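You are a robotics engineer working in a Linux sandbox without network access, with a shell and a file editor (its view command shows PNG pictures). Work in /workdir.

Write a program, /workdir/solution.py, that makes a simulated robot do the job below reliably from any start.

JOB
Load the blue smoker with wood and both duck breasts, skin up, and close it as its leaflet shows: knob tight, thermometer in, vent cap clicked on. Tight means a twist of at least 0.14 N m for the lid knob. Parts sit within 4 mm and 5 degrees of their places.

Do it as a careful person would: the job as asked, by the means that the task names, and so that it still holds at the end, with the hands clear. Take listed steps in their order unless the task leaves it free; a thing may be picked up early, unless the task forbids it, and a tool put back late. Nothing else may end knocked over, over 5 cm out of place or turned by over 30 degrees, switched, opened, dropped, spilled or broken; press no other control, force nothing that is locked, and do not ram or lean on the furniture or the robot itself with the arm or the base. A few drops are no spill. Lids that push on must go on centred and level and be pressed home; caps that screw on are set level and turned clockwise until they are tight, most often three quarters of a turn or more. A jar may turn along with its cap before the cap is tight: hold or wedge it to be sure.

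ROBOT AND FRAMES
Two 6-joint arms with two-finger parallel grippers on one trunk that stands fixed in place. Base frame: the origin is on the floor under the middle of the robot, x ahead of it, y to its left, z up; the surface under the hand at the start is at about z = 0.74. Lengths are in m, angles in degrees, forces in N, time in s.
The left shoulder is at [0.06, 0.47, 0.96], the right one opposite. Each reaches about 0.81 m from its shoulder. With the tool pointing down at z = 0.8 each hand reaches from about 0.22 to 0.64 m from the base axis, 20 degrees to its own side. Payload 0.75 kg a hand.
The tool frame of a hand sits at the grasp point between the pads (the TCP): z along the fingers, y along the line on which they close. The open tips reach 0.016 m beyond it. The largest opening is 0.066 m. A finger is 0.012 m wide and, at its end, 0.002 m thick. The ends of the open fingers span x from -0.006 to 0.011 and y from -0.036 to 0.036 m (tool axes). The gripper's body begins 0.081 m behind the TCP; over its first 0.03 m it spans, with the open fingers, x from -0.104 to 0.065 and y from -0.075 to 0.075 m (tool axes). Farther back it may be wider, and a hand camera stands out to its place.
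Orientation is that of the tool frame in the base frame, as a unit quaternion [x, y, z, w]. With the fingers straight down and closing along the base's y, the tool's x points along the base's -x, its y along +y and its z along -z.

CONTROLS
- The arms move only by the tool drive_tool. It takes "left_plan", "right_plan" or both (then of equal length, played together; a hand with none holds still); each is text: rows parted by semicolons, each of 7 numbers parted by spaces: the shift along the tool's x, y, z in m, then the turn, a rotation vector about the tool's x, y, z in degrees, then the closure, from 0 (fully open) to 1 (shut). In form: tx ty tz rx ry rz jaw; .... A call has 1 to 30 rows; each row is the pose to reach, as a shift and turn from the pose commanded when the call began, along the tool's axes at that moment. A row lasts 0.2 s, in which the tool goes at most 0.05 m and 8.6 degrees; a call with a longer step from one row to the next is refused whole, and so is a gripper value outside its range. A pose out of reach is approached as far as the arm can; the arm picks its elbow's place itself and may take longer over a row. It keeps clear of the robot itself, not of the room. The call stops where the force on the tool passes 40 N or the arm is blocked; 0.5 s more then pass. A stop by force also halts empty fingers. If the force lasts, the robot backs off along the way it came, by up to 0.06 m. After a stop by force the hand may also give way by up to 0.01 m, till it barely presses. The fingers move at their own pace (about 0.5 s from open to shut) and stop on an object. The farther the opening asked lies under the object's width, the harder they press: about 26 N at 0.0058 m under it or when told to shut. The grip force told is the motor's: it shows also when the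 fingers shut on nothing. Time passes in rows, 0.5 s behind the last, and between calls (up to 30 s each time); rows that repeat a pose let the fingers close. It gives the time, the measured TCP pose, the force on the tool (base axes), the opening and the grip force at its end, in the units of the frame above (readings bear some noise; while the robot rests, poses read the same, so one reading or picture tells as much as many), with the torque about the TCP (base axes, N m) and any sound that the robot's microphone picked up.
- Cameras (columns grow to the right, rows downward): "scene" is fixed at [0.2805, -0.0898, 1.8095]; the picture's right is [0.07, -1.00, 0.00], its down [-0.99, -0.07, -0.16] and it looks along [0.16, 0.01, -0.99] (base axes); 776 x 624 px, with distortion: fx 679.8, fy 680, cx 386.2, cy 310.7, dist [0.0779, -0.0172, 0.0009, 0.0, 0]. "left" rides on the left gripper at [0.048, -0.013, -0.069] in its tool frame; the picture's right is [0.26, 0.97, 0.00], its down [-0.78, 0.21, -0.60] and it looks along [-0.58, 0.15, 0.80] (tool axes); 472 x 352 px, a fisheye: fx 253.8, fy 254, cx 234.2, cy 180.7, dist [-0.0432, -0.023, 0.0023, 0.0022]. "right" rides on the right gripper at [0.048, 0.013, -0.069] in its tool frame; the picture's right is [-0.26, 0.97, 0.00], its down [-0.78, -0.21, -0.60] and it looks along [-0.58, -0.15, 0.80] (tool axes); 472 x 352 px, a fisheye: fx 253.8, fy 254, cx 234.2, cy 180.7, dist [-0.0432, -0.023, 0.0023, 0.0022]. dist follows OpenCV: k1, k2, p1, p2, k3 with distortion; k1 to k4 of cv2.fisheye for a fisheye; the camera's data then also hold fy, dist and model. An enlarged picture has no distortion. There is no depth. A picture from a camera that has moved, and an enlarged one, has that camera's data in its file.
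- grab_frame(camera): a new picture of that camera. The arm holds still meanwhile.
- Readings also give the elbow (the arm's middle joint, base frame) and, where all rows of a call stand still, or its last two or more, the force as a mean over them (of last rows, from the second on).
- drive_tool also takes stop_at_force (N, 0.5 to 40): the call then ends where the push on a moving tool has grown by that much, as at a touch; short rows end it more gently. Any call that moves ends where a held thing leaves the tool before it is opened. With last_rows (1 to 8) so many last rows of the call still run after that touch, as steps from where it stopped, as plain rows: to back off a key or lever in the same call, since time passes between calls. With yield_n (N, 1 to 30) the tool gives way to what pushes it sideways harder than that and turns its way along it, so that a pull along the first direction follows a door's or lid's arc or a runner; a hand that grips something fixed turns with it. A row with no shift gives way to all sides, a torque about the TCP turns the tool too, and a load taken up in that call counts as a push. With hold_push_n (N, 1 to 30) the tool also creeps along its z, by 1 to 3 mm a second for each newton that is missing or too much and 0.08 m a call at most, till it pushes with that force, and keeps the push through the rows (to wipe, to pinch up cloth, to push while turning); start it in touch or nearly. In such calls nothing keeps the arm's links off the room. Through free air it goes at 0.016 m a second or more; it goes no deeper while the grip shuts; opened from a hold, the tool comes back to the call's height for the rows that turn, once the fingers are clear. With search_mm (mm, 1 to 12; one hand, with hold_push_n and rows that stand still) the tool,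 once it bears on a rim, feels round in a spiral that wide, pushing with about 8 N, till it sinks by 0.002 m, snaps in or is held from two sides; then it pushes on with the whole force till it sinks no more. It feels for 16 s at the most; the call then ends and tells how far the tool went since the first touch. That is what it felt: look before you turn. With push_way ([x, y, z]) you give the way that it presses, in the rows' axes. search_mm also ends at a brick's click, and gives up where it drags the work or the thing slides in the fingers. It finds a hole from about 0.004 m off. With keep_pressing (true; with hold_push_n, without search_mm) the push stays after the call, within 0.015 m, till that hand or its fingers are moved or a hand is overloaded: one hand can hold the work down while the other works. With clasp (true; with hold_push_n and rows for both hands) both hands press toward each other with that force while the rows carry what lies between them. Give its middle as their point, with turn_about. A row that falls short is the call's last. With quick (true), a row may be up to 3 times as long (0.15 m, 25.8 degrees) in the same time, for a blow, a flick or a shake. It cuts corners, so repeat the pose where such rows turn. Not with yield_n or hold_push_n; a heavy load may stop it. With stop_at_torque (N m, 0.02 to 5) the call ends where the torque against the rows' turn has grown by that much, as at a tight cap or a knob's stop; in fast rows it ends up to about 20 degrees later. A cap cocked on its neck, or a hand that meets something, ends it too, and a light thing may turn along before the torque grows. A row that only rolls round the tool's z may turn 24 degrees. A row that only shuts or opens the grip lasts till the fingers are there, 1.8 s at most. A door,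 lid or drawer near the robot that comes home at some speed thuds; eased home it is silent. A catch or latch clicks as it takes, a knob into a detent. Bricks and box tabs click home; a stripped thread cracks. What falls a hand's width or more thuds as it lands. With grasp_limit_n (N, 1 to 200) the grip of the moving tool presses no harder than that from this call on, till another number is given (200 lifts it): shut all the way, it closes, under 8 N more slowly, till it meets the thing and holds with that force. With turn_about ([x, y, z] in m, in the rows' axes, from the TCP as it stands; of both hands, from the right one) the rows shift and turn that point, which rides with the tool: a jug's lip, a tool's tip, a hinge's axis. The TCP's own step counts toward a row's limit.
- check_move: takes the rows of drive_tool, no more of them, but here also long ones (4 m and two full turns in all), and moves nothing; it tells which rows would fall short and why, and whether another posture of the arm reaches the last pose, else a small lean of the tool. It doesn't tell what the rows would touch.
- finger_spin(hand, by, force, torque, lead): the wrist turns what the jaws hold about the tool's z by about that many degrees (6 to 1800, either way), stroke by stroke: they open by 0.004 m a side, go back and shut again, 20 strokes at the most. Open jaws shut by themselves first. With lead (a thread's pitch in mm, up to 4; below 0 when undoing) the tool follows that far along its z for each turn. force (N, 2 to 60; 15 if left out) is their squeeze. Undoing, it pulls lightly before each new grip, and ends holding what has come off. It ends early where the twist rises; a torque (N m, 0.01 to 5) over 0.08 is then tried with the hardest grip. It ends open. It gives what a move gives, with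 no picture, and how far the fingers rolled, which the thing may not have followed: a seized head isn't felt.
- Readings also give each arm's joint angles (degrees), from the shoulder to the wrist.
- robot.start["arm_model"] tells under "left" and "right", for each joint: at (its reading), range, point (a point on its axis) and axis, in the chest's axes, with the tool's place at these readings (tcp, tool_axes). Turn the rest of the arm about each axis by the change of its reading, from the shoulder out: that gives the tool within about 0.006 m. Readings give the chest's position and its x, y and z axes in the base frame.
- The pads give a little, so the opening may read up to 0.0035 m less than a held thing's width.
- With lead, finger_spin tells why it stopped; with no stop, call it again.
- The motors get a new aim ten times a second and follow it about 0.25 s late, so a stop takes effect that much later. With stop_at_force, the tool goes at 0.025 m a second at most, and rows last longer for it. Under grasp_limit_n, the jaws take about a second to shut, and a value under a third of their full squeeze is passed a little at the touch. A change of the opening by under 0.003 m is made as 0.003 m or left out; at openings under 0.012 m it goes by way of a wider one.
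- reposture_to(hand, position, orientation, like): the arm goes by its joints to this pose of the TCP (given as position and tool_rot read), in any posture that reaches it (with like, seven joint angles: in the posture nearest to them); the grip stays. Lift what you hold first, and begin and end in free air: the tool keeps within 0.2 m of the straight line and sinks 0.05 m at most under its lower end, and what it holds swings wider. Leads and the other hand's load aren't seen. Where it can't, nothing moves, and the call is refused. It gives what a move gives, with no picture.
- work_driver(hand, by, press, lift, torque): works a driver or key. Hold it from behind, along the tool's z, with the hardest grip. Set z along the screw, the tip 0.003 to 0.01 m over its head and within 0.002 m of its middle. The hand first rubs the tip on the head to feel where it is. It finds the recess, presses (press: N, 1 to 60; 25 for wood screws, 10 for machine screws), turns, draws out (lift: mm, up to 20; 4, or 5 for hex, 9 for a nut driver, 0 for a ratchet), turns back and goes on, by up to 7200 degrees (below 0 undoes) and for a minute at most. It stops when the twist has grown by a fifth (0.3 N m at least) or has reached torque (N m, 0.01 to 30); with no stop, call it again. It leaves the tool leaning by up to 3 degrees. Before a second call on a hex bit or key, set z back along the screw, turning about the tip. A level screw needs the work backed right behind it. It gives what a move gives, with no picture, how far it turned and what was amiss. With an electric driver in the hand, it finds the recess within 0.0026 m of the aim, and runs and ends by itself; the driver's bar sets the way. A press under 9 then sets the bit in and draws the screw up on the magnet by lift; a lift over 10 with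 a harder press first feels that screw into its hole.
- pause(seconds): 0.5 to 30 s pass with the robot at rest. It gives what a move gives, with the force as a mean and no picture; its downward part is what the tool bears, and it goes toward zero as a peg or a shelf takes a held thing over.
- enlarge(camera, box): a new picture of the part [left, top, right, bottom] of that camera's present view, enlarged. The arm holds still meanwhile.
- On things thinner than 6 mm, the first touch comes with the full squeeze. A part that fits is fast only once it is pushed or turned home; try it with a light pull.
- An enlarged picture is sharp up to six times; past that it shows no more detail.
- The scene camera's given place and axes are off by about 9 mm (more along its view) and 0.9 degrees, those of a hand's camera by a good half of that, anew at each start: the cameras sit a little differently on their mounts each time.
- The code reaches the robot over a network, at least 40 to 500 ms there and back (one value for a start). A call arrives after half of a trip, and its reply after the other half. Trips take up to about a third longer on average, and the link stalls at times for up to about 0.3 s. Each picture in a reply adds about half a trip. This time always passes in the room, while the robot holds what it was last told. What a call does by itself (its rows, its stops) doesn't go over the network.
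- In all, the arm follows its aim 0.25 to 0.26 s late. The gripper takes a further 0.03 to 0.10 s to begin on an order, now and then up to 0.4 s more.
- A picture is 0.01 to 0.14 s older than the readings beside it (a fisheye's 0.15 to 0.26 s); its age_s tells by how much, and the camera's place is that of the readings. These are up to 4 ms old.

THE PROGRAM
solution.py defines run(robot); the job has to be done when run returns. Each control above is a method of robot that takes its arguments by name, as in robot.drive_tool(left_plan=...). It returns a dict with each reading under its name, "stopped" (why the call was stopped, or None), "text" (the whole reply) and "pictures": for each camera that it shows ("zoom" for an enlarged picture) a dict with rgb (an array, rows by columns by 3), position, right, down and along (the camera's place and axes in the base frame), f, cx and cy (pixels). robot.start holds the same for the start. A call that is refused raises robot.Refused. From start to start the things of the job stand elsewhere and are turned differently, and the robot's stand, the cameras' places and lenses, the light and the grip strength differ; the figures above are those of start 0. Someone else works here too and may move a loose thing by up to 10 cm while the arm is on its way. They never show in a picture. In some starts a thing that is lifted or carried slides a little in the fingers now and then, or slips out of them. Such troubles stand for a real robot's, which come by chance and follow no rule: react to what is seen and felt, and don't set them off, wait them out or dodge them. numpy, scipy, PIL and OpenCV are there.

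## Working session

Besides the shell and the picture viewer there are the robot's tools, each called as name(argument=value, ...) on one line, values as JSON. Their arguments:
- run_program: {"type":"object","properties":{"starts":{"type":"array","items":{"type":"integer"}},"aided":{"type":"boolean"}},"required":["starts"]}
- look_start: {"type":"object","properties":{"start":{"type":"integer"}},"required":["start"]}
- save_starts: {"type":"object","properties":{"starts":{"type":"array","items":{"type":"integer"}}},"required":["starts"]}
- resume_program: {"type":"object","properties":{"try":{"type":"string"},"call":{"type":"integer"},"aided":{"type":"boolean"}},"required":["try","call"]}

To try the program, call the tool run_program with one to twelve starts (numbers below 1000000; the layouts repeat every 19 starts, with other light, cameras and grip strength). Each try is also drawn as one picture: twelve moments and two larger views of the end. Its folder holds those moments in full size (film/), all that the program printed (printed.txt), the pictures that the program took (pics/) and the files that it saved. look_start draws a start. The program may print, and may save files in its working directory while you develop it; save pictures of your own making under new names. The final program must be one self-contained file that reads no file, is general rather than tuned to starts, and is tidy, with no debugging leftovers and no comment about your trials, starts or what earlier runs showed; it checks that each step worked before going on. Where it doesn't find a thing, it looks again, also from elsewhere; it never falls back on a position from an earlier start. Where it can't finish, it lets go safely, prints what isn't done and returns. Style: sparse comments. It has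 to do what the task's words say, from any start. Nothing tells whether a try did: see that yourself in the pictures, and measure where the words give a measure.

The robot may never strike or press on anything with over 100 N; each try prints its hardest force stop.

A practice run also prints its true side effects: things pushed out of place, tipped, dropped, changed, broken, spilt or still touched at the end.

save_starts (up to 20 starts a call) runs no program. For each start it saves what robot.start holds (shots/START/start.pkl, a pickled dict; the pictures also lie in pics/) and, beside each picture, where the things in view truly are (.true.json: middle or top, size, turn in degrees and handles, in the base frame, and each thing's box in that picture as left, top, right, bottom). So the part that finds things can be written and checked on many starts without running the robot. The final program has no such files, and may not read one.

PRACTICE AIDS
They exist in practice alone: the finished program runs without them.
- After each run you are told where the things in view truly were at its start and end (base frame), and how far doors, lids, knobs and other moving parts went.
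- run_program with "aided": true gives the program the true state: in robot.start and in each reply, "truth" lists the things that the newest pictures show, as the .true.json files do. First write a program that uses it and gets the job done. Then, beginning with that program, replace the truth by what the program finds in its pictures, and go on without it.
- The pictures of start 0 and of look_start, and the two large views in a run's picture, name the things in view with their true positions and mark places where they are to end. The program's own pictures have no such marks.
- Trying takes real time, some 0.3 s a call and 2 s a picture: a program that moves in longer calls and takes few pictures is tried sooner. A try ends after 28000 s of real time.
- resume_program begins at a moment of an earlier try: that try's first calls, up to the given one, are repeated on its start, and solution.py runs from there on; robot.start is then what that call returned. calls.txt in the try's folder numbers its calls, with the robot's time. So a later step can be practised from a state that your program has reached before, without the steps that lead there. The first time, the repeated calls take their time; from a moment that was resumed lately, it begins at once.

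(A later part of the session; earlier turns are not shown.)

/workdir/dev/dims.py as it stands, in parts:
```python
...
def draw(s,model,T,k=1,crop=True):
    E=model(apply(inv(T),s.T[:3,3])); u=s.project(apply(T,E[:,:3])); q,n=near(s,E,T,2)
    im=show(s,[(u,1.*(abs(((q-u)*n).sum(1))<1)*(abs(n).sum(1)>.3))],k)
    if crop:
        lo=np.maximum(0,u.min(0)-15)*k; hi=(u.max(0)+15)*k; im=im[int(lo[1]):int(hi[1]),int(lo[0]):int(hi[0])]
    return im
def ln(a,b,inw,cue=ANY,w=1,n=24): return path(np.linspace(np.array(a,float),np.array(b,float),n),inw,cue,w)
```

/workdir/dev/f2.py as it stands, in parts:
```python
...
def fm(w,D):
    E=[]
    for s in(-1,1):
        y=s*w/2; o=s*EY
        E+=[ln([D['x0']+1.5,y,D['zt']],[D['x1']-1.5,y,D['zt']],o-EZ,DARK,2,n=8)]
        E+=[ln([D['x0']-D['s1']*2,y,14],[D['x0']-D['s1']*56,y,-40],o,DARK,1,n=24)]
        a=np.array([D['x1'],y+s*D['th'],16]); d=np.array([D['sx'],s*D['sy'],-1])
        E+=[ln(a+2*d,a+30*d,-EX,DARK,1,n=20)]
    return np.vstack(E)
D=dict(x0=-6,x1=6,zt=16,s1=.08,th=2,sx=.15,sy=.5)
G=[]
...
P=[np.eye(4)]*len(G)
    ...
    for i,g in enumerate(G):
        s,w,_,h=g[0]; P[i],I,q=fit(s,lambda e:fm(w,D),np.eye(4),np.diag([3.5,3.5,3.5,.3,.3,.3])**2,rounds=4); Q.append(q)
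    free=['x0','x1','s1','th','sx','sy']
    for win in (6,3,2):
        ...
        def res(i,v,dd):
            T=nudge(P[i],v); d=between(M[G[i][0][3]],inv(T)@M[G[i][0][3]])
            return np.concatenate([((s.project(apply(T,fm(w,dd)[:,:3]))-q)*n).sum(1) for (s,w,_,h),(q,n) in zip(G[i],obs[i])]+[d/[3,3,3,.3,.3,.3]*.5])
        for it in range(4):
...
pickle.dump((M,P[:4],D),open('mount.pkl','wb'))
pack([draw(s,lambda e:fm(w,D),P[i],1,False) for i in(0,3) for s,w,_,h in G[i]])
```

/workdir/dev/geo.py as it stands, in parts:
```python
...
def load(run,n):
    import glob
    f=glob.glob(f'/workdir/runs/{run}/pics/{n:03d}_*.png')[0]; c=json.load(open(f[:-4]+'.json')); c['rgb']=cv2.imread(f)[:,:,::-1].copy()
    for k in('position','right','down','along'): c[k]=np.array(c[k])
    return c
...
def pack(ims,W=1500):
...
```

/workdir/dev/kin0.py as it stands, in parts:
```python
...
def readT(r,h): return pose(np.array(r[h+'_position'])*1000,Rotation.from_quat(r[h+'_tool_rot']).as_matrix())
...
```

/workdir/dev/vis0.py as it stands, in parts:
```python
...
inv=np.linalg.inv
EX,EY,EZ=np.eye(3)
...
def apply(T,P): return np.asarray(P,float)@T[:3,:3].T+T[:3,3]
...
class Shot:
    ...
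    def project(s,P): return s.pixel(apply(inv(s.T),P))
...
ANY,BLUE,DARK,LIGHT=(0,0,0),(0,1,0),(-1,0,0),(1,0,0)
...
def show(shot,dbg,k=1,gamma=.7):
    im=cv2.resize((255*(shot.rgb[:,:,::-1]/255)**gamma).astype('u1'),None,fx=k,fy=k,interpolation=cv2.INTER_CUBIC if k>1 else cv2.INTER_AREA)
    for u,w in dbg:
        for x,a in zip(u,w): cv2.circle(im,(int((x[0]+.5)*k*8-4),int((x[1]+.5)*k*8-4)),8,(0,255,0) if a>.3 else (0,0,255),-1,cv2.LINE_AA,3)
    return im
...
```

run_program(starts=[16], aided=true)

```text
start 16: the program ran to its end; ended at 105 s after 49 calls; force stops 1, the hardest at 40 N; side effects: sm pan is still touched; sm pan does not stay where it was left; picture: runs/012_start16/film.png
truly, at the start (base frame, m): smoker pan middle [0.606, 0.178, 0.771], turned -85.0 degrees; cherry wood block middle [0.413, -0.064, 0.748], turned 129.0 degrees; cherry wood block middle [0.328, -0.035, 0.748], turned 4.0 degrees; cherry wood block middle [0.327, -0.093, 0.748], turned 99.0 degrees; drip guard middle [0.6, 0.013, 0.758], turned -90.0 degrees; wire smoker grid middle [0.57, -0.133, 0.755], turned -92.0 degrees; cured duck breast middle [0.369, 0.344, 0.761], turned -85.0 degrees; cured duck breast middle [0.387, 0.201, 0.761], turned -81.0 degrees; smoker lid middle [0.597, 0.347, 0.766], turned -92.0 degrees; lid thermometer middle [0.418, 0.04, 0.772], turned -98.0 degrees; lid knob middle [0.289, 0.028, 0.754], turned 68.0 degrees; vent cap middle [0.413, 0.0, 0.788], turned 82.0 degrees; thermometer stand middle [0.416, 0.022, 0.76], turned -98.0 degrees; smoked duck chunk middle [0.449, -0.274, 0.762], turned 99.0 degrees; narrow meat board middle [0.378, 0.273, 0.744], turned -83.0 degrees; smoked duck chunk middle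 [0.523, -0.274, 0.762], turned 90.0 degrees
truly, at the end (base frame, m): smoker pan middle [0.63, 0.147, 0.803], turned -84.0 degrees; cherry wood block middle [0.413, -0.064, 0.748], turned 129.0 degrees; cherry wood block middle [0.328, -0.035, 0.748], turned 4.0 degrees; cherry wood block middle [0.327, -0.093, 0.748], turned 99.0 degrees; drip guard middle [0.6, 0.013, 0.758], turned -90.0 degrees; wire smoker grid middle [0.57, -0.133, 0.755], turned -92.0 degrees; cured duck breast middle [0.369, 0.344, 0.761], turned -85.0 degrees; cured duck breast middle [0.387, 0.201, 0.761], turned -81.0 degrees; smoker lid middle [0.597, 0.347, 0.766], turned -92.0 degrees; lid thermometer middle [0.418, 0.04, 0.772], turned -98.0 degrees; lid knob middle [0.289, 0.028, 0.754], turned 68.0 degrees; vent cap middle [0.413, 0.0, 0.788], turned 82.0 degrees; thermometer stand middle [0.416, 0.022, 0.76], turned -98.0 degrees; narrow meat board middle [0.378, 0.273, 0.744], turned -83.0 degrees; duck smoker leaflet middle [0.833, 0.1, 0.873], turned -91.0 degrees; smoked duck chunk middle [0.523, -0.274, 0.762], turned 90.0 degrees
3.4  1.2  0.5] [10.3, -6.3, -10.3] [0.19, 1.82, -0.05] 0.0043
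w-3 [538.9 130.5 883.9] [-0.   3.4  1.2  1.2] [-17.0, 12.6, -16.6] [-0.11, 1.37, 0.0] 0.0043
    [0.643, 0.138, 0.874] 8 [0.829, 0.919]
s0 [538.1 131.  885.1] [-0.   4.4  0.8  1. ] [-7.7, 4.9, -18.9] [-0.24, 1.1, -0.02] 0.0043
s1 [536.6 132.  884. ] [-0.   5.4  1.   0.3] [23.3, -16.2, -15.8] [-0.02, 1.48, -0.01] 0.0043
s2 [533.6 134.1 882.7] [-0.   6.4  1.2  0.1] [19.9, -13.8, -21.0] [-0.31, 1.07, 0.02] 0.0043
!! stopped in row 7 (left hand): the force on the tool passed its limit at 40 N (the readings []
s3 [527.7 137.4 869.9] [0.  0.4 0.  0. ] [-0.8, 0.7, -10.6] [-0.16, 1.04, -0.08] 0.0043
s4 [524.2 139.4 867.2] [-0.   1.5  0.2 -0.1] [6.6, -4.6, -13.0] [-0.19, 0.96, -0.03] 0.0043
s5 [521.  141.6 866.7] [-0.   2.5  0.2 -0. ] [0.2, 0.0, -17.3] [-0.17, 0.93, -0.04] 0.0043
s6 [518.8 143.  866.6] [-0.   3.5  0.2 -0.3] [20.2, -14.7, -17.5] [-0.16, 1.01, 0.03] 0.0043
    [0.62, 0.152, 0.846] 10 [0.796, 0.897]
e+0 [515.6 145.5 857.9] [-0.   3.5  0.4  0.2] [24.6, -17.2, -16.4] [0.31, 1.69, 0.0] 0.0043
e+1 [514.1 146.2 850.9] [-0.   3.5  0.2  0.3] [24.7, -17.9, -16.5] [0.33, 1.67, -0.02] 0.0043
e+2 [512.8 147.2 844. ] [-0.   3.5  0.1  0.3] [23.0, -16.6, -17.1] [0.33, 1.73, -0.03] 0.0043
e+3 [511.4 148.3 837. ] [-0.   3.6 -0.1  0.4] [22.7, -16.0, -17.1] [0.31, 1.69, 0.0] 0.0043
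e+4 [509.8 149.7 830.6] [-0.   3.6 -0.3  0.6] [21.7, -16.0, -17.0] [0.28, 1.68, -0.01] 0.0043
e-0 [508.9 150.2 832.3] [-0.   3.5  1.  -0.2] [-3.0, 1.8, -23.4] [-0.2, 0.97, -0.01] 0.0043
e-1 [511.1 148.4 841. ] [-0.   3.4  0.9 -0.2] [-2.9, 1.4, -23.1] [-0.21, 0.98, -0.06] 0.0043
e-2 [513.3 147.1 849.6] [-0.   3.4  0.8 -0.1] [-1.4, 1.4, -21.3] [-0.18, 1.05, -0.02] 0.0043
e-3 [514.2 146.3 856.6] [-0.   3.3  1.1 -0.2] [-2.5, 2.9, -22.9] [-0.24, 0.95, -0.04] 0.0043
s+0 [516.3 145.  857.4] [-0.   2.3  0.9  0.3] [-0.8, 0.3, -18.4] [0.25, 1.62, -0.02] 0.0043
s+1 [519.5 142.7 859.1] [-0.   1.3  0.6  0.5] [-16.8, 11.9, -14.4] [0.25, 1.68, -0.04] 0.0043
s+2 [521.9 141.1 856.3] [-0.   0.6  0.6  0.5] [-18.9, 14.4, -11.1] [0.29, 1.71, -0.03] 0.0043
s+3 [524.1 139.3 848.3] [-0.   0.5  0.5  0.4] [-14.3, 8.9, -10.4] [0.25, 1.67, -0.06] 0.0043
s+4 [524.8 139.2 838.6] [0.  0.5 0.5 0.7] [-17.2, 11.8, -10.7] [0.3, 1.73, -0.02] 0.0043
s+5 [527.  137.5 830.5] [-0.   0.5  0.3  0.6] [-9.9, 6.7, -9.3] [0.34, 1.7, -0.05] 0.0043
s+6 [527.4 137.6 820.4] [0.  0.5 0.3 0.8] [-15.2, 10.6, -9.5] [0.31, 1.77, -0.06] 0.0043
    [0.63, 0.147, 0.803] 9 [0.753, 0.852]
```

```bash
cd /workdir; cut -c1-130 runs/012_start16/printed.txt | head -32
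```

```text
grip [505.1 170.  774. ] [-0.1  0.4  0.1  0.1] [-0.7, -0.2, 7.6] [0.36, -0.11, 0.06] 0.0034
pull [488.2 177.2 775. ] [ 0.6  2.8 -0.  -0.5] [22.5, -11.2, -9.6] [0.25, -0.03, -0.14] 0.0031
pre [487.5 175.1 781.4] [ 0.3  4.1  0.1 -0.1] [15.5, -8.1, -14.9] [-0.04, -0.56, -0.08] 0.0029
e0 [487.8 173.1 790.4] [ 0.3  3.8  1.1 -0.2] [-1.4, 3.1, -16.3] [-0.24, -0.12, -0.03] 0.0029
e1 [489.9 169.2 801.9] [ 0.2  3.7  1.3 -0.1] [-6.4, 5.3, -15.3] [-0.16, -0.02, 0.15] 0.0034
e2 [493.2 166.8 813.4] [ 0.2  3.6  1.6 -0. ] [-8.5, 6.3, -15.6] [-0.06, 0.47, 0.18] 0.0041
e3 [495.9 162.4 826.8] [0.1 3.5 1.5 0.2] [-12.8, 8.9, -16.6] [-0.16, 0.98, -0.03] 0.0041
e4 [499.4 159.5 839.1] [0.  3.5 1.6 0.1] [-14.1, 10.7, -16.7] [-0.15, 0.96, -0.07] 0.0041
e5 [502.7 157.  852.6] [0.  3.4 1.5 0.1] [-7.2, 5.3, -16.3] [-0.07, 1.06, -0.04] 0.0041
e6 [504.9 155.2 865.5] [-0.   3.4  1.6  0.1] [-15.6, 11.1, -18.3] [-0.19, 0.92, -0.02] 0.0043
e7 [506.4 154.  877.5] [-0.   3.3  1.8  0. ] [-16.2, 11.0, -18.7] [-0.18, 0.94, 0.02] 0.0043
    [0.607, 0.161, 0.853] 12 [0.802, 0.905]
w-0 [515.5 147.1 880. ] [-0.   3.3  1.4  0.4] [-1.0, 0.9, -13.2] [0.29, 1.69, -0.05] 0.0043
w-1 [523.8 141.7 882.6] [0.  3.3 1.  1. ] [-4.6, 3.7, -13.4] [0.4, 1.71, -0.01] 0.0043
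w-2 [532.6 134.7 882.6] [-0.   3.4  1.2  0.5] [10.3, -6.3, -10.3] [0.19, 1.82, -0.05] 0.0043
w-3 [538.9 130.5 883.9] [-0.   3.4  1.2  1.2] [-17.0, 12.6, -16.6] [-0.11, 1.37, 0.0] 0.0043
    [0.643, 0.138, 0.874] 8 [0.829, 0.919]
s0 [538.1 131.  885.1] [-0.   4.4  0.8  1. ] [-7.7, 4.9, -18.9] [-0.24, 1.1, -0.02] 0.0043
s1 [536.6 132.  884. ] [-0.   5.4  1.   0.3] [23.3, -16.2, -15.8] [-0.02, 1.48, -0.01] 0.0043
s2 [533.6 134.1 882.7] [-0.   6.4  1.2  0.1] [19.9, -13.8, -21.0] [-0.31, 1.07, 0.02] 0.0043
!! stopped in row 7 (left hand): the force on the tool passed its limit at 40 N (the readings []
s3 [527.7 137.4 869.9] [0.  0.4 0.  0. ] [-0.8, 0.7, -10.6] [-0.16, 1.04, -0.08] 0.0043
s4 [524.2 139.4 867.2] [-0.   1.5  0.2 -0.1] [6.6, -4.6, -13.0] [-0.19, 0.96, -0.03] 0.0043
s5 [521.  141.6 866.7] [-0.   2.5  0.2 -0. ] [0.2, 0.0, -17.3] [-0.17, 0.93, -0.04] 0.0043
s6 [518.8 143.  866.6] [-0.   3.5  0.2 -0.3] [20.2, -14.7, -17.5] [-0.16, 1.01, 0.03] 0.0043
    [0.62, 0.152, 0.846] 10 [0.796, 0.897]
e+0 [515.6 145.5 857.9] [-0.   3.5  0.4  0.2] [24.6, -17.2, -16.4] [0.31, 1.69, 0.0] 0.0043
e+1 [514.1 146.2 850.9] [-0.   3.5  0.2  0.3] [24.7, -17.9, -16.5] [0.33, 1.67, -0.02] 0.0043
e+2 [512.8 147.2 844. ] [-0.   3.5  0.1  0.3] [23.0, -16.6, -17.1] [0.33, 1.73, -0.03] 0.0043
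e+3 [511.4 148.3 837. ] [-0.   3.6 -0.1  0.4] [22.7, -16.0, -17.1] [0.31, 1.69, 0.0] 0.0043
e+4 [509.8 149.7 830.6] [-0.   3.6 -0.3  0.6] [21.7, -16.0, -17.0] [0.28, 1.68, -0.01] 0.0043
e-0 [508.9 150.2 832.3] [-0.   3.5  1.  -0.2] [-3.0, 1.8, -23.4] [-0.2, 0.97, -0.01] 0.0043
```

```bash
cd /workdir
cd dev; cat dims.py g3.py g4.py
```

```text
from vis0 import *
import pickle, geo
from geo import pack
from scipy.optimize import least_squares
np.set_printoptions(precision=2,suppress=True,linewidth=170)
EXTRA={'smoker lid':(('006_start15',10,597,255,-89),('007_start3',7,591,262,-96),('002_start0',6,596,158,-86)),
'smoker pan':(('006_start15',4,599,66,-82),('007_start3',8,587,66,-88),('002_start0',6,594,-33,-82)),
'drip guard':(('006_start15',6,615,-94,-89),('006_start3',6,583,-99,-91),('002_start0',7,597,-188,-90)),
'wire smoker grid':(('006_start15',7,607,-253,-90),('006_start3',7,599,-250,-88),('002_start0',7,600,-352,-81)),
'lid knob':(('006_start15',11,368,-162,-32),('006_start3',11,294,-327,0)),
'cured duck breast':(('006_start15',8,376,236,-83),('006_start15',9,398,94,-79),('006_start3',8,394,267,-85),('006_start3',9,412,125,-81)),}
def scene_views(name,z=740):
    V=[]
    for c,T in geo.views(name):
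        s=Shot(c); T=geo.campose(c)@T; T[:3,3]*=1000; V.append([s,T])
    for run,n,x,y,yaw in EXTRA.get(name,()): V.append([Shot(geo.load(run,n)),pose([x,y,z],turn([0,0,yaw]))])
    return V
def coarse(s,model,T):
    E=model(apply(inv(T),s.T[:3,3])); R=inv(s.T)@T; R[:3,3]/=1000
    R=geo.shift(s.c,R,E[:,:6]); R[:3,3]*=1000; return s.T@R
def near(s,E,T,w):
    P=apply(T,E[:,:3]); u=s.project(P); t=unit(s.project(P+.1*E[:,3:6]@T[:3,:3].T)-u); n=np.c_[-t[:,1],t[:,0]]
    n*=np.sign(((s.project(P+.1*E[:,6:9]@T[:3,:3].T)-u)*n).sum(1))[:,None]
    off=np.arange(-w-1,w+1.01,.25); U=u[:,None]+n[:,None]*off[:,None]; v=sample(s.feat,U); g=v[:,8:]-v[:,:-8]; mag=np.linalg.norm(g,axis=2); cue=E[:,None,9:12]
    resp=np.where(np.abs(cue).sum(2)>0,np.maximum((g*cue).sum(2),0)+.15*mag,mag); k=(resp*np.exp(-.5*(off[4:-4]/w)**2)).argmax(1); b=resp.max(1)
    ok=sample(s.free,U,cv2.INTER_NEAREST).min(1)>0
    return u+n*off[4:-4][k][:,None],n*(ok*b/(b+.04))[:,None]
def refine(V,model,d,free,ws=(6,4,3,2,2),pw=(.05,.05,.05,2,2,.05)):
    d=dict(d); T0=[v[1].copy() for v in V]
    for w in ws:
        eyes=[apply(inv(T),s.T[:3,3]) for s,T in V]; obs=[near(s,model(e,d),T,w) for (s,T),e in zip(V,eyes)]; N=6*len(V)
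        def res(x):
            dd={**d,**dict(zip(free,x[N:]))}; out=[(x[N:]-[d[k] for k in free])*.05]
            for i,((s,T),e,(q,n)) in enumerate(zip(V,eyes,obs)):
                Tn=nudge(T,x[6*i:6*i+6]); out+=[((s.project(apply(Tn,model(e,dd)[:,:3]))-q)*n).sum(1),between(T0[i],Tn)*pw]
            return np.concatenate(out)
        x=least_squares(res,np.r_[np.zeros(N),[d[k] for k in free]],loss='cauchy',f_scale=max(.5,w/4),max_nfev=8).x
        for i,v in enumerate(V): v[1]=nudge(v[1],x[6*i:6*i+6])
        d.update(zip(free,x[N:]))
    print({k:round(float(d[k]),2) for k in free}); return d
def draw(s,model,T,k=1,crop=True):
    E=model(apply(inv(T),s.T[:3,3])); u=s.project(apply(T,E[:,:3])); q,n=near(s,E,T,2)
    im=show(s,[(u,1.*(abs(((q-u)*n).sum(1))<1)*(abs(n).sum(1)>.3))],k)
    if crop:
        lo=np.maximum(0,u.min(0)-15)*k; hi=(u.max(0)+15)*k; im=im[int(lo[1]):int(hi[1]),int(lo[0]):int(hi[0])]
    return im
def ln(a,b,inw,cue=ANY,w=1,n=24): return path(np.linspace(np.array(a,float),np.array(b,float),n),inw,cue,w)
from dims import *
def lidm(e,D):
    E=[]
    for d,l,t in sides(D['a'],103,8):
        l0=68 if d[0] else 103
        if e@d>l0: E+=[ln(d*l+D['z0']*EZ-t,d*l+D['z0']*EZ+t,EZ-d,BLUE)]
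        else:
            c=d*(l-D['c'])+40*EZ if (e-d*l0-38*EZ)@(d+EZ)<0 else d*l+(40-D['c'])*EZ
            E+=[ln(c-t,c+t,-EZ-d,BLUE)]
    a=np.degrees(np.arctan2(e[1]-84,e[0])); b=np.degrees(np.arctan2(e[1]+70,e[0]))
    E+=[arc([0,D['gy'],40],D['gr'],a-85,a+85,DARK,n=16,lift=1),arc([0,D['gy'],D['gz']],D['gr'],a+95,a+265,DARK,n=16,lift=-1),arc([0,D['vy'],D['vz']],D['vi'],cue=DARK,n=24)]
    return np.vstack(E)
D=dict(a=68,z0=6,c=2,gy=84,gr=8.5,gz=48,vy=-70,vz=52,vi=5.5)
V=scene_views('smoker lid'); m=lambda e:lidm(e,D)
for v in V:
    T=coarse(v[0],m,v[1]); v[1],I,q=fit(v[0],m,T,np.diag([4,4,10,.7,.7,1.])**2); print(q)
D=refine(V,lidm,D,list(D)); m=lambda e:lidm(e,D)
ims=[draw(s,m,T,.7) for s,T in V[:2]+V[4:5]]
def panm(e,D):
    E=[]
    for d,l,t in sides(D['a'],103,8):
        l0=68 if d[0] else 103
        c=d*(l-D['in'])+D['z0']*EZ if e@d>l0 else d*l+61.5*EZ
        E+=[ln(c-t,c+t,(EZ if e@d>l0 else -EZ)-d,BLUE)]
        c=d*(l-D['w'])+61.7*EZ
        if e@d>l0-10: E+=[ln(c-t,c+t,d-EZ,ANY)]
    return np.vstack(E)
D={'a':68,'z0':1,'in':0,'w':2.5}
V=scene_views('smoker pan'); m=lambda e:panm(e,D)
for v in V:
    T=coarse(v[0],m,v[1]); v[1],I,q=fit(v[0],m,T,np.diag([4,4,10,.7,.7,1.])**2); print(q)
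D=refine(V,panm,D,list(D)); m=lambda e:panm(e,D)
ims+=[draw(s,m,T,.7) for s,T in V[:2]+V[4:5]]
pack(ims)
from dims import *
def rectify(s,T,*a,**k):
    R=inv(s.T)@T; R[:3,3]/=1000; c=dict(s.c); c['rgb']=(255*(s.rgb/255)**.75).astype('u1'); return geo.rectify(c,R,*a,**k)
def gm(e,D):
    E=[]
    for d,l,t in sides(56,94,4):
        if e@d<l: E+=[ln(d*l+D['zr']*EZ-t,d*l+D['zr']*EZ+t,-d-EZ,BLUE)]
        else: E+=[ln(d*l+D['zr']*EZ-t,d*l+D['zr']*EZ+t,-d+EZ,ANY)]
    for d,l,t in sides(D['bw'],D['bl'],2):
        z=D['zp'] if e@d>l+5 else 36.5
        E+=[ln(d*l+z*EZ-t,d*l+z*EZ+t,-d,ANY,n=24 if d[0] else 5)]
    return np.vstack(E)
D=dict(zr=28,zp=25,bw=5.5,bl=50)
V=scene_views('drip guard'); m=lambda e:gm(e,D)
for v in V:
    T=coarse(v[0],m,v[1]); v[1],I,q=fit(v[0],m,T,np.diag([4,4,10,.7,.7,1.])**2); print('%.2f'%q,end=' ')
D=refine(V,gm,D,list(D),ws=(10,6,4,3,2,2)); m=lambda e:gm(e,D)
ims=[draw(s,m,T,.8) for s,T in V[:2]]
ims+=[rectify(*V[0],[56,0,0],EY,EZ,(-100,100),(-8,48),3.6),rectify(*V[2],[0,-94,0],EX,EZ,(-64,64),(-8,48),3.6)]
def rm(e,D):
    E=[]
    for d,l,t in sides(D['a'],D['b'],8):
        c=d*l+D['z']*EZ; v=unit(np.cross(unit(t),e-c)); v*=np.sign(v@d)
        E+=[ln(c+v*D['r']-t,c+v*D['r']+t,-v,BLUE),ln(c-v*D['r']-t,c-v*D['r']+t,v,BLUE)]
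    for k in range(-7,8):
        c=np.array([0,D['o']+k*D['p'],D['zw']]); v=unit(np.cross(EX,e-c)); t=EX*55
        E+=[ln(c+v*D['rw']-t,c+v*D['rw']+t,-v,BLUE,.3,n=6),ln(c-v*D['rw']-t,c-v*D['rw']+t,v,BLUE,.3,n=6)]
    return np.vstack(E)
D=dict(a=62,b=97,z=2,r=1.6,o=0,p=12.1,zw=2,rw=.8)
V=scene_views('wire smoker grid'); m=lambda e:rm(e,D)
for v in V:
    T=coarse(v[0],m,v[1]); v[1],I,q=fit(v[0],m,T,np.diag([4,4,10,.7,.7,1.])**2); print('%.2f'%q,end=' ')
D=refine(V,rm,D,['a','r','o','p','zw','rw'],ws=(4,3,2,2)); m=lambda e:rm(e,D)
ims+=[draw(*V[0][:1],m,V[0][1],.8),rectify(*V[4],[0,0,0],EX,EZ,(-30,30),(-8,38),6),rectify(*V[2],[0,0,0],EX,EZ,(-30,30),(-8,38),6),rectify(*V[1],[0,0,30],EX,EY,(-30,30),(-18,18),6)]
pack(ims)
```

```bash
cd /workdir/dev; cat > b5.py <<'E'
from dims import *
log=pickle.load(open(f'/workdir/runs/009_start8/log.pkl','rb'))
ims=[]
h='left'
idx=[i for i,e in enumerate(log) if e[0]=='snap' and h in e[3]['pictures']][-5:]
for i in (idx[4],idx[0],idx[1],idx[2],idx[3],idx[0]-8):
    s=Shot(log[i][3]['pictures'][h]); ims.append(show(s,[],1,.45))
pack(ims)
E
python3 b5.py
```

```text
(no output)
```

View /workdir/dev/v.png

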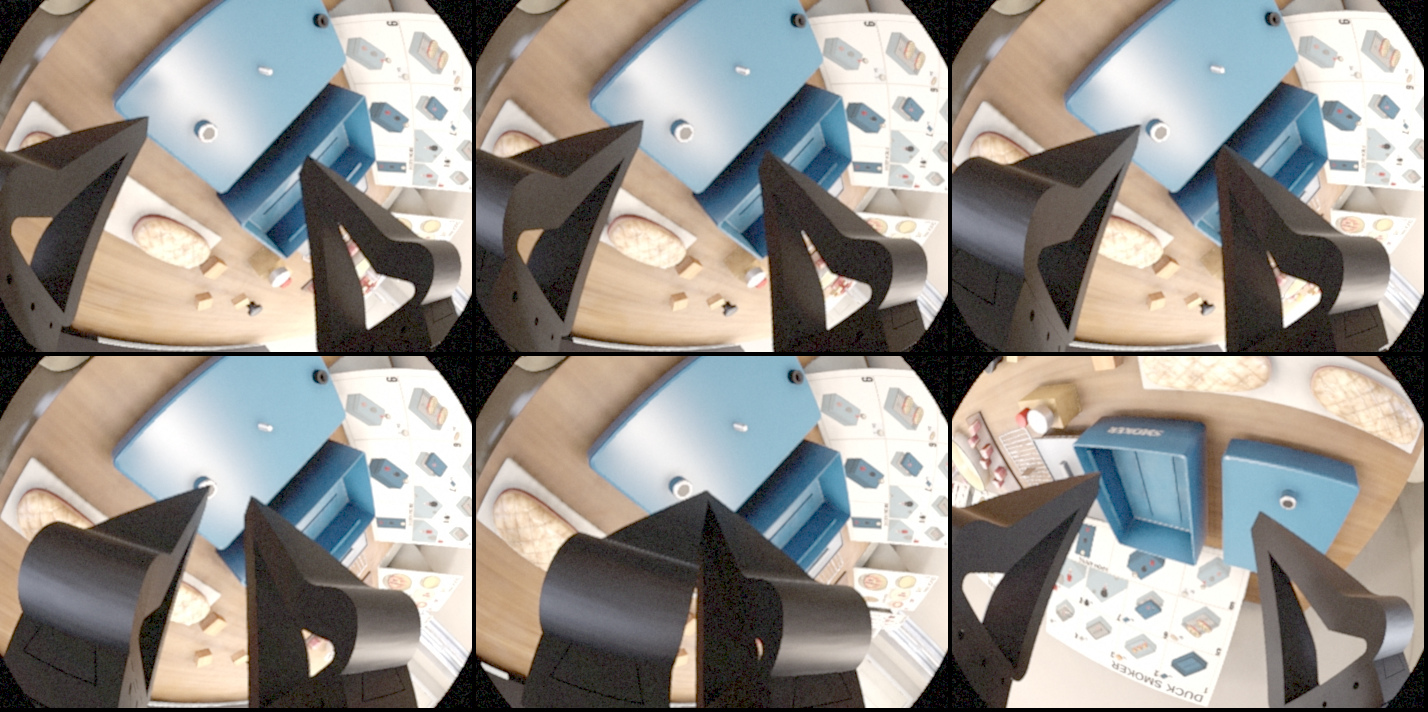

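```bash
cd /workdir/dev; python3 - <<'E'
s=open('f2.py').read()
s=s.replace("""E+=[ln([D['x0']+1.5,y,D['zt']],[D['x1']-1.5,y,D['zt']],o-EZ,DARK,2,n=8)]""","""E+=[ln([-1,y+s*D['yt'],D['zt']],[5,y+s*D['yt'],D['zt']],o-EZ,DARK,1,n=8)]""")
s=s.replace("""E+=[ln([D['x0']-D['s1']*2,y,14],[D['x0']-D['s1']*56,y,-40],o,DARK,1,n=24)]""","""a=np.array([D['x0'],y+s*D['y0'],16]); d=np.array([-D['s1'],s*D['y1'],-1]); E+=[ln(a+3*d,a+50*d,o,DARK,1,n=24)]""")
s=s.replace("D=dict(x0=-6,x1=6,zt=16,s1=.08,th=2,sx=.15,sy=.5)","D=dict(x0=-4,x1=7,zt=16,s1=.1,th=0,sx=.2,sy=.4,yt=0,y0=0,y1=.03)")
s=s.replace("free=['x0','x1','s1','th','sx','sy']","free=['x0','x1','s1','th','sx','sy','yt','y0','y1','zt']")
s=s.replace("d/[3,3,3,.3,.3,.3]*.5","d/[3,3,3,.5,.5,.5]*.7").replace("[3.5,3.5,3.5,.3,.3,.3]","[3.5,3.5,3.5,.5,.5,.5]")
s=s.replace("pack([draw(s,lambda e:fm(w,D),P[i],1,False) for i in(0,3) for s,w,_,h in G[i]])","pack([draw(s,lambda e:fm(w,D),P[i],2,False)[160:560,100:840] for i in(0,3) for s,w,_,h in G[i]])")
open('f2.py','w').write(s)
E
python3 f2.py
```

```text
left [[0.2561, -0.7755, -0.5771, 47.7737], [0.9666, 0.2055, 0.1528, -12.6089], [0.0001, -0.597, 0.8023, -70.3489]]
right [[-0.256, -0.7757, -0.5769, 47.7222], [0.9667, -0.2054, -0.1528, 12.7168], [-0.0, -0.5968, 0.8024, -69.8006]]
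{'x0': -1.893, 'x1': 7.717, 'zt': 15.843, 's1': 0.344, 'th': 1.989, 'sx': 0.202, 'sy': 0.432, 'yt': 0.16, 'y0': 0.141, 'y1': 0.095} [0.39 0.55 0.64]
{'x0': -1.802, 'x1': 7.661, 'zt': 15.897, 's1': 0.361, 'th': 2.198, 'sx': 0.202, 'sy': 0.431, 'yt': 0.134, 'y0': 0.099, 'y1': 0.1} [0.69 0.89 0.95]
{'x0': -2.135, 'x1': 7.495, 'zt': 16.269, 's1': 0.363, 'th': 2.282, 'sx': 0.203, 'sy': 0.428, 'yt': 0.159, 'y0': 0.123, 'y1': 0.101} [0.29 0.9  0.95]
[[-3.24  4.81  0.87 -0.16 -0.4   0.08]
 [ 5.22  3.96 -2.15  0.41 -0.04 -0.18]
 [ 1.29  2.04 -1.45 -0.29  0.56 -0.59]
 [-0.89 -0.82  3.47  0.39  0.19  0.15]] [ 0.01  0.55 -0.01  0.02 -0.    0.  ] [4.46 3.09 3.98 0.27 0.31 0.39]
```

View /workdir/dev/v.png

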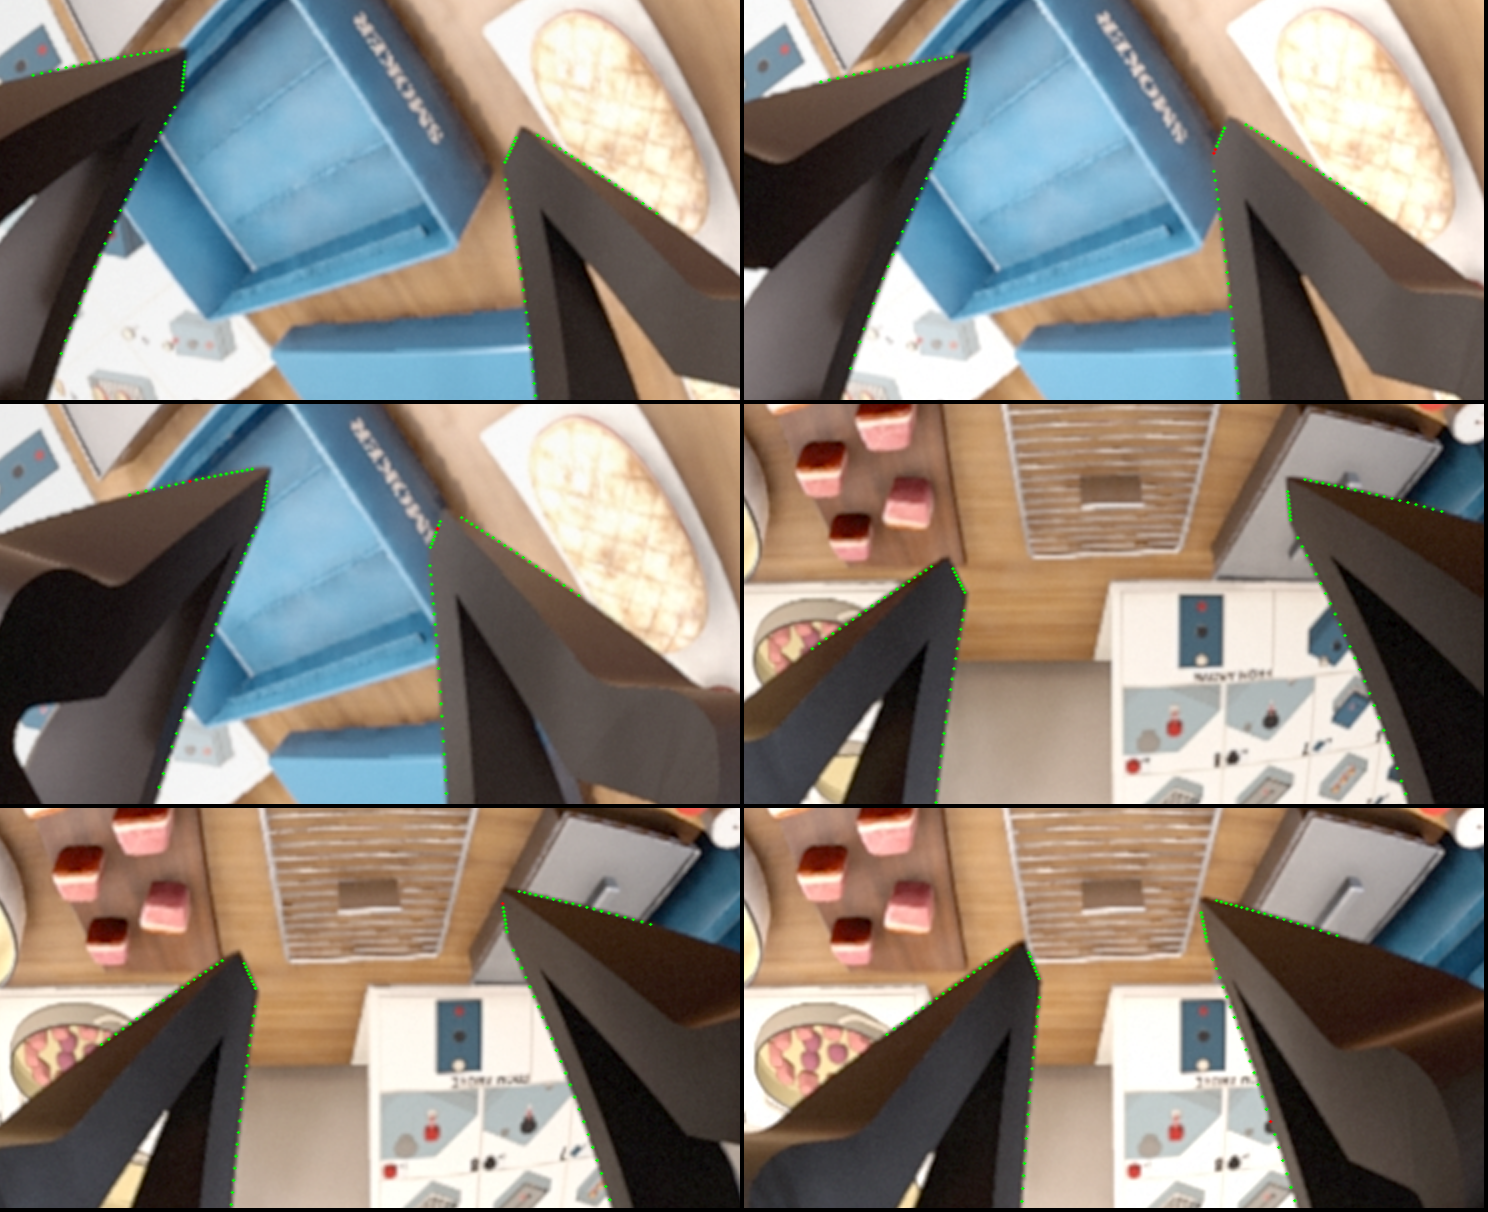

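```bash
cd /workdir
cd dev; cat > b6.py <<'E'
from dims import *
from kin0 import *
M,P,D=pickle.load(open('mount.pkl','rb'))
log=pickle.load(open(f'/workdir/runs/009_start8/log.pkl','rb')); h='left'
idx=[i for i,e in enumerate(log) if e[0]=='snap' and h in e[3]['pictures']][-5:]
s=Shot(log[idx[0]][3]['pictures'][h]); s.T=inv(P[2])@M[h]
for side,obs in((-1,{0:(100,178),16:(50,168)}),(1,{0:(370,240),16:(398,234),33:(418,238),50:(432,238),66:(445,240)}),(1,{0:(392,300),66:(457,282)}),(1,{0:(268,222),66:(385,226)}),(1,{0:(372,315),66:(440,298)}),(1,{0:(385,350),66:(462,335)}),(-1,{0:(66,250),16:(20,235)}),(-1,{0:(215,205),16:(165,197),33:(125,190),50:(90,180)})):
    r=least_squares(lambda p:np.concatenate([s.project(p+side*w/2*EY)-u for w,u in obs.items()]),[20,side*20,-40.]); print(r.x,abs(r.fun).max().round(1))
ims=[]
for st,h in((15,'right'),(6,'left'),(6,'right'),(3,'right')):
    r=pickle.load(open(f'/workdir/shots/{st}/start.pkl','rb')); s=Shot(r['pictures']['scene']); T=readT(r,h); u=s.project(apply(T,[0,0,-70])); k=3
    im=show(s,[],k,.45)
    for p in ([0,33,16],[0,-33,16],[48,13*(1 if h=='right' else -1),-69],[-104,0,-81],[0,75,-81],[0,-75,-81],[0,0,-200]): cv2.circle(im,tuple((s.project(apply(T,p))*k).astype(int)),3,(0,255,0),-1)
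    x,y=np.maximum(0,(u-125)*k).astype(int); ims.append(im[y:y+660,x:x+740])
pack(ims)
E
python3 b6.py
```

```text
[ 29.63 -21.71 -49.85] 1.5
[ 24.69  23.35 -44.32] 6.9
[ 21.81  25.38 -57.58] 2.2
[ 17.12   5.78 -35.61] 8.4
[ 12.89  28.73 -56.36] 0.6
[ 16.01  26.92 -68.03] 10.9
[ 23.76 -24.28 -57.62] 2.2
[ 17.64  -6.03 -36.95] 4.2
```

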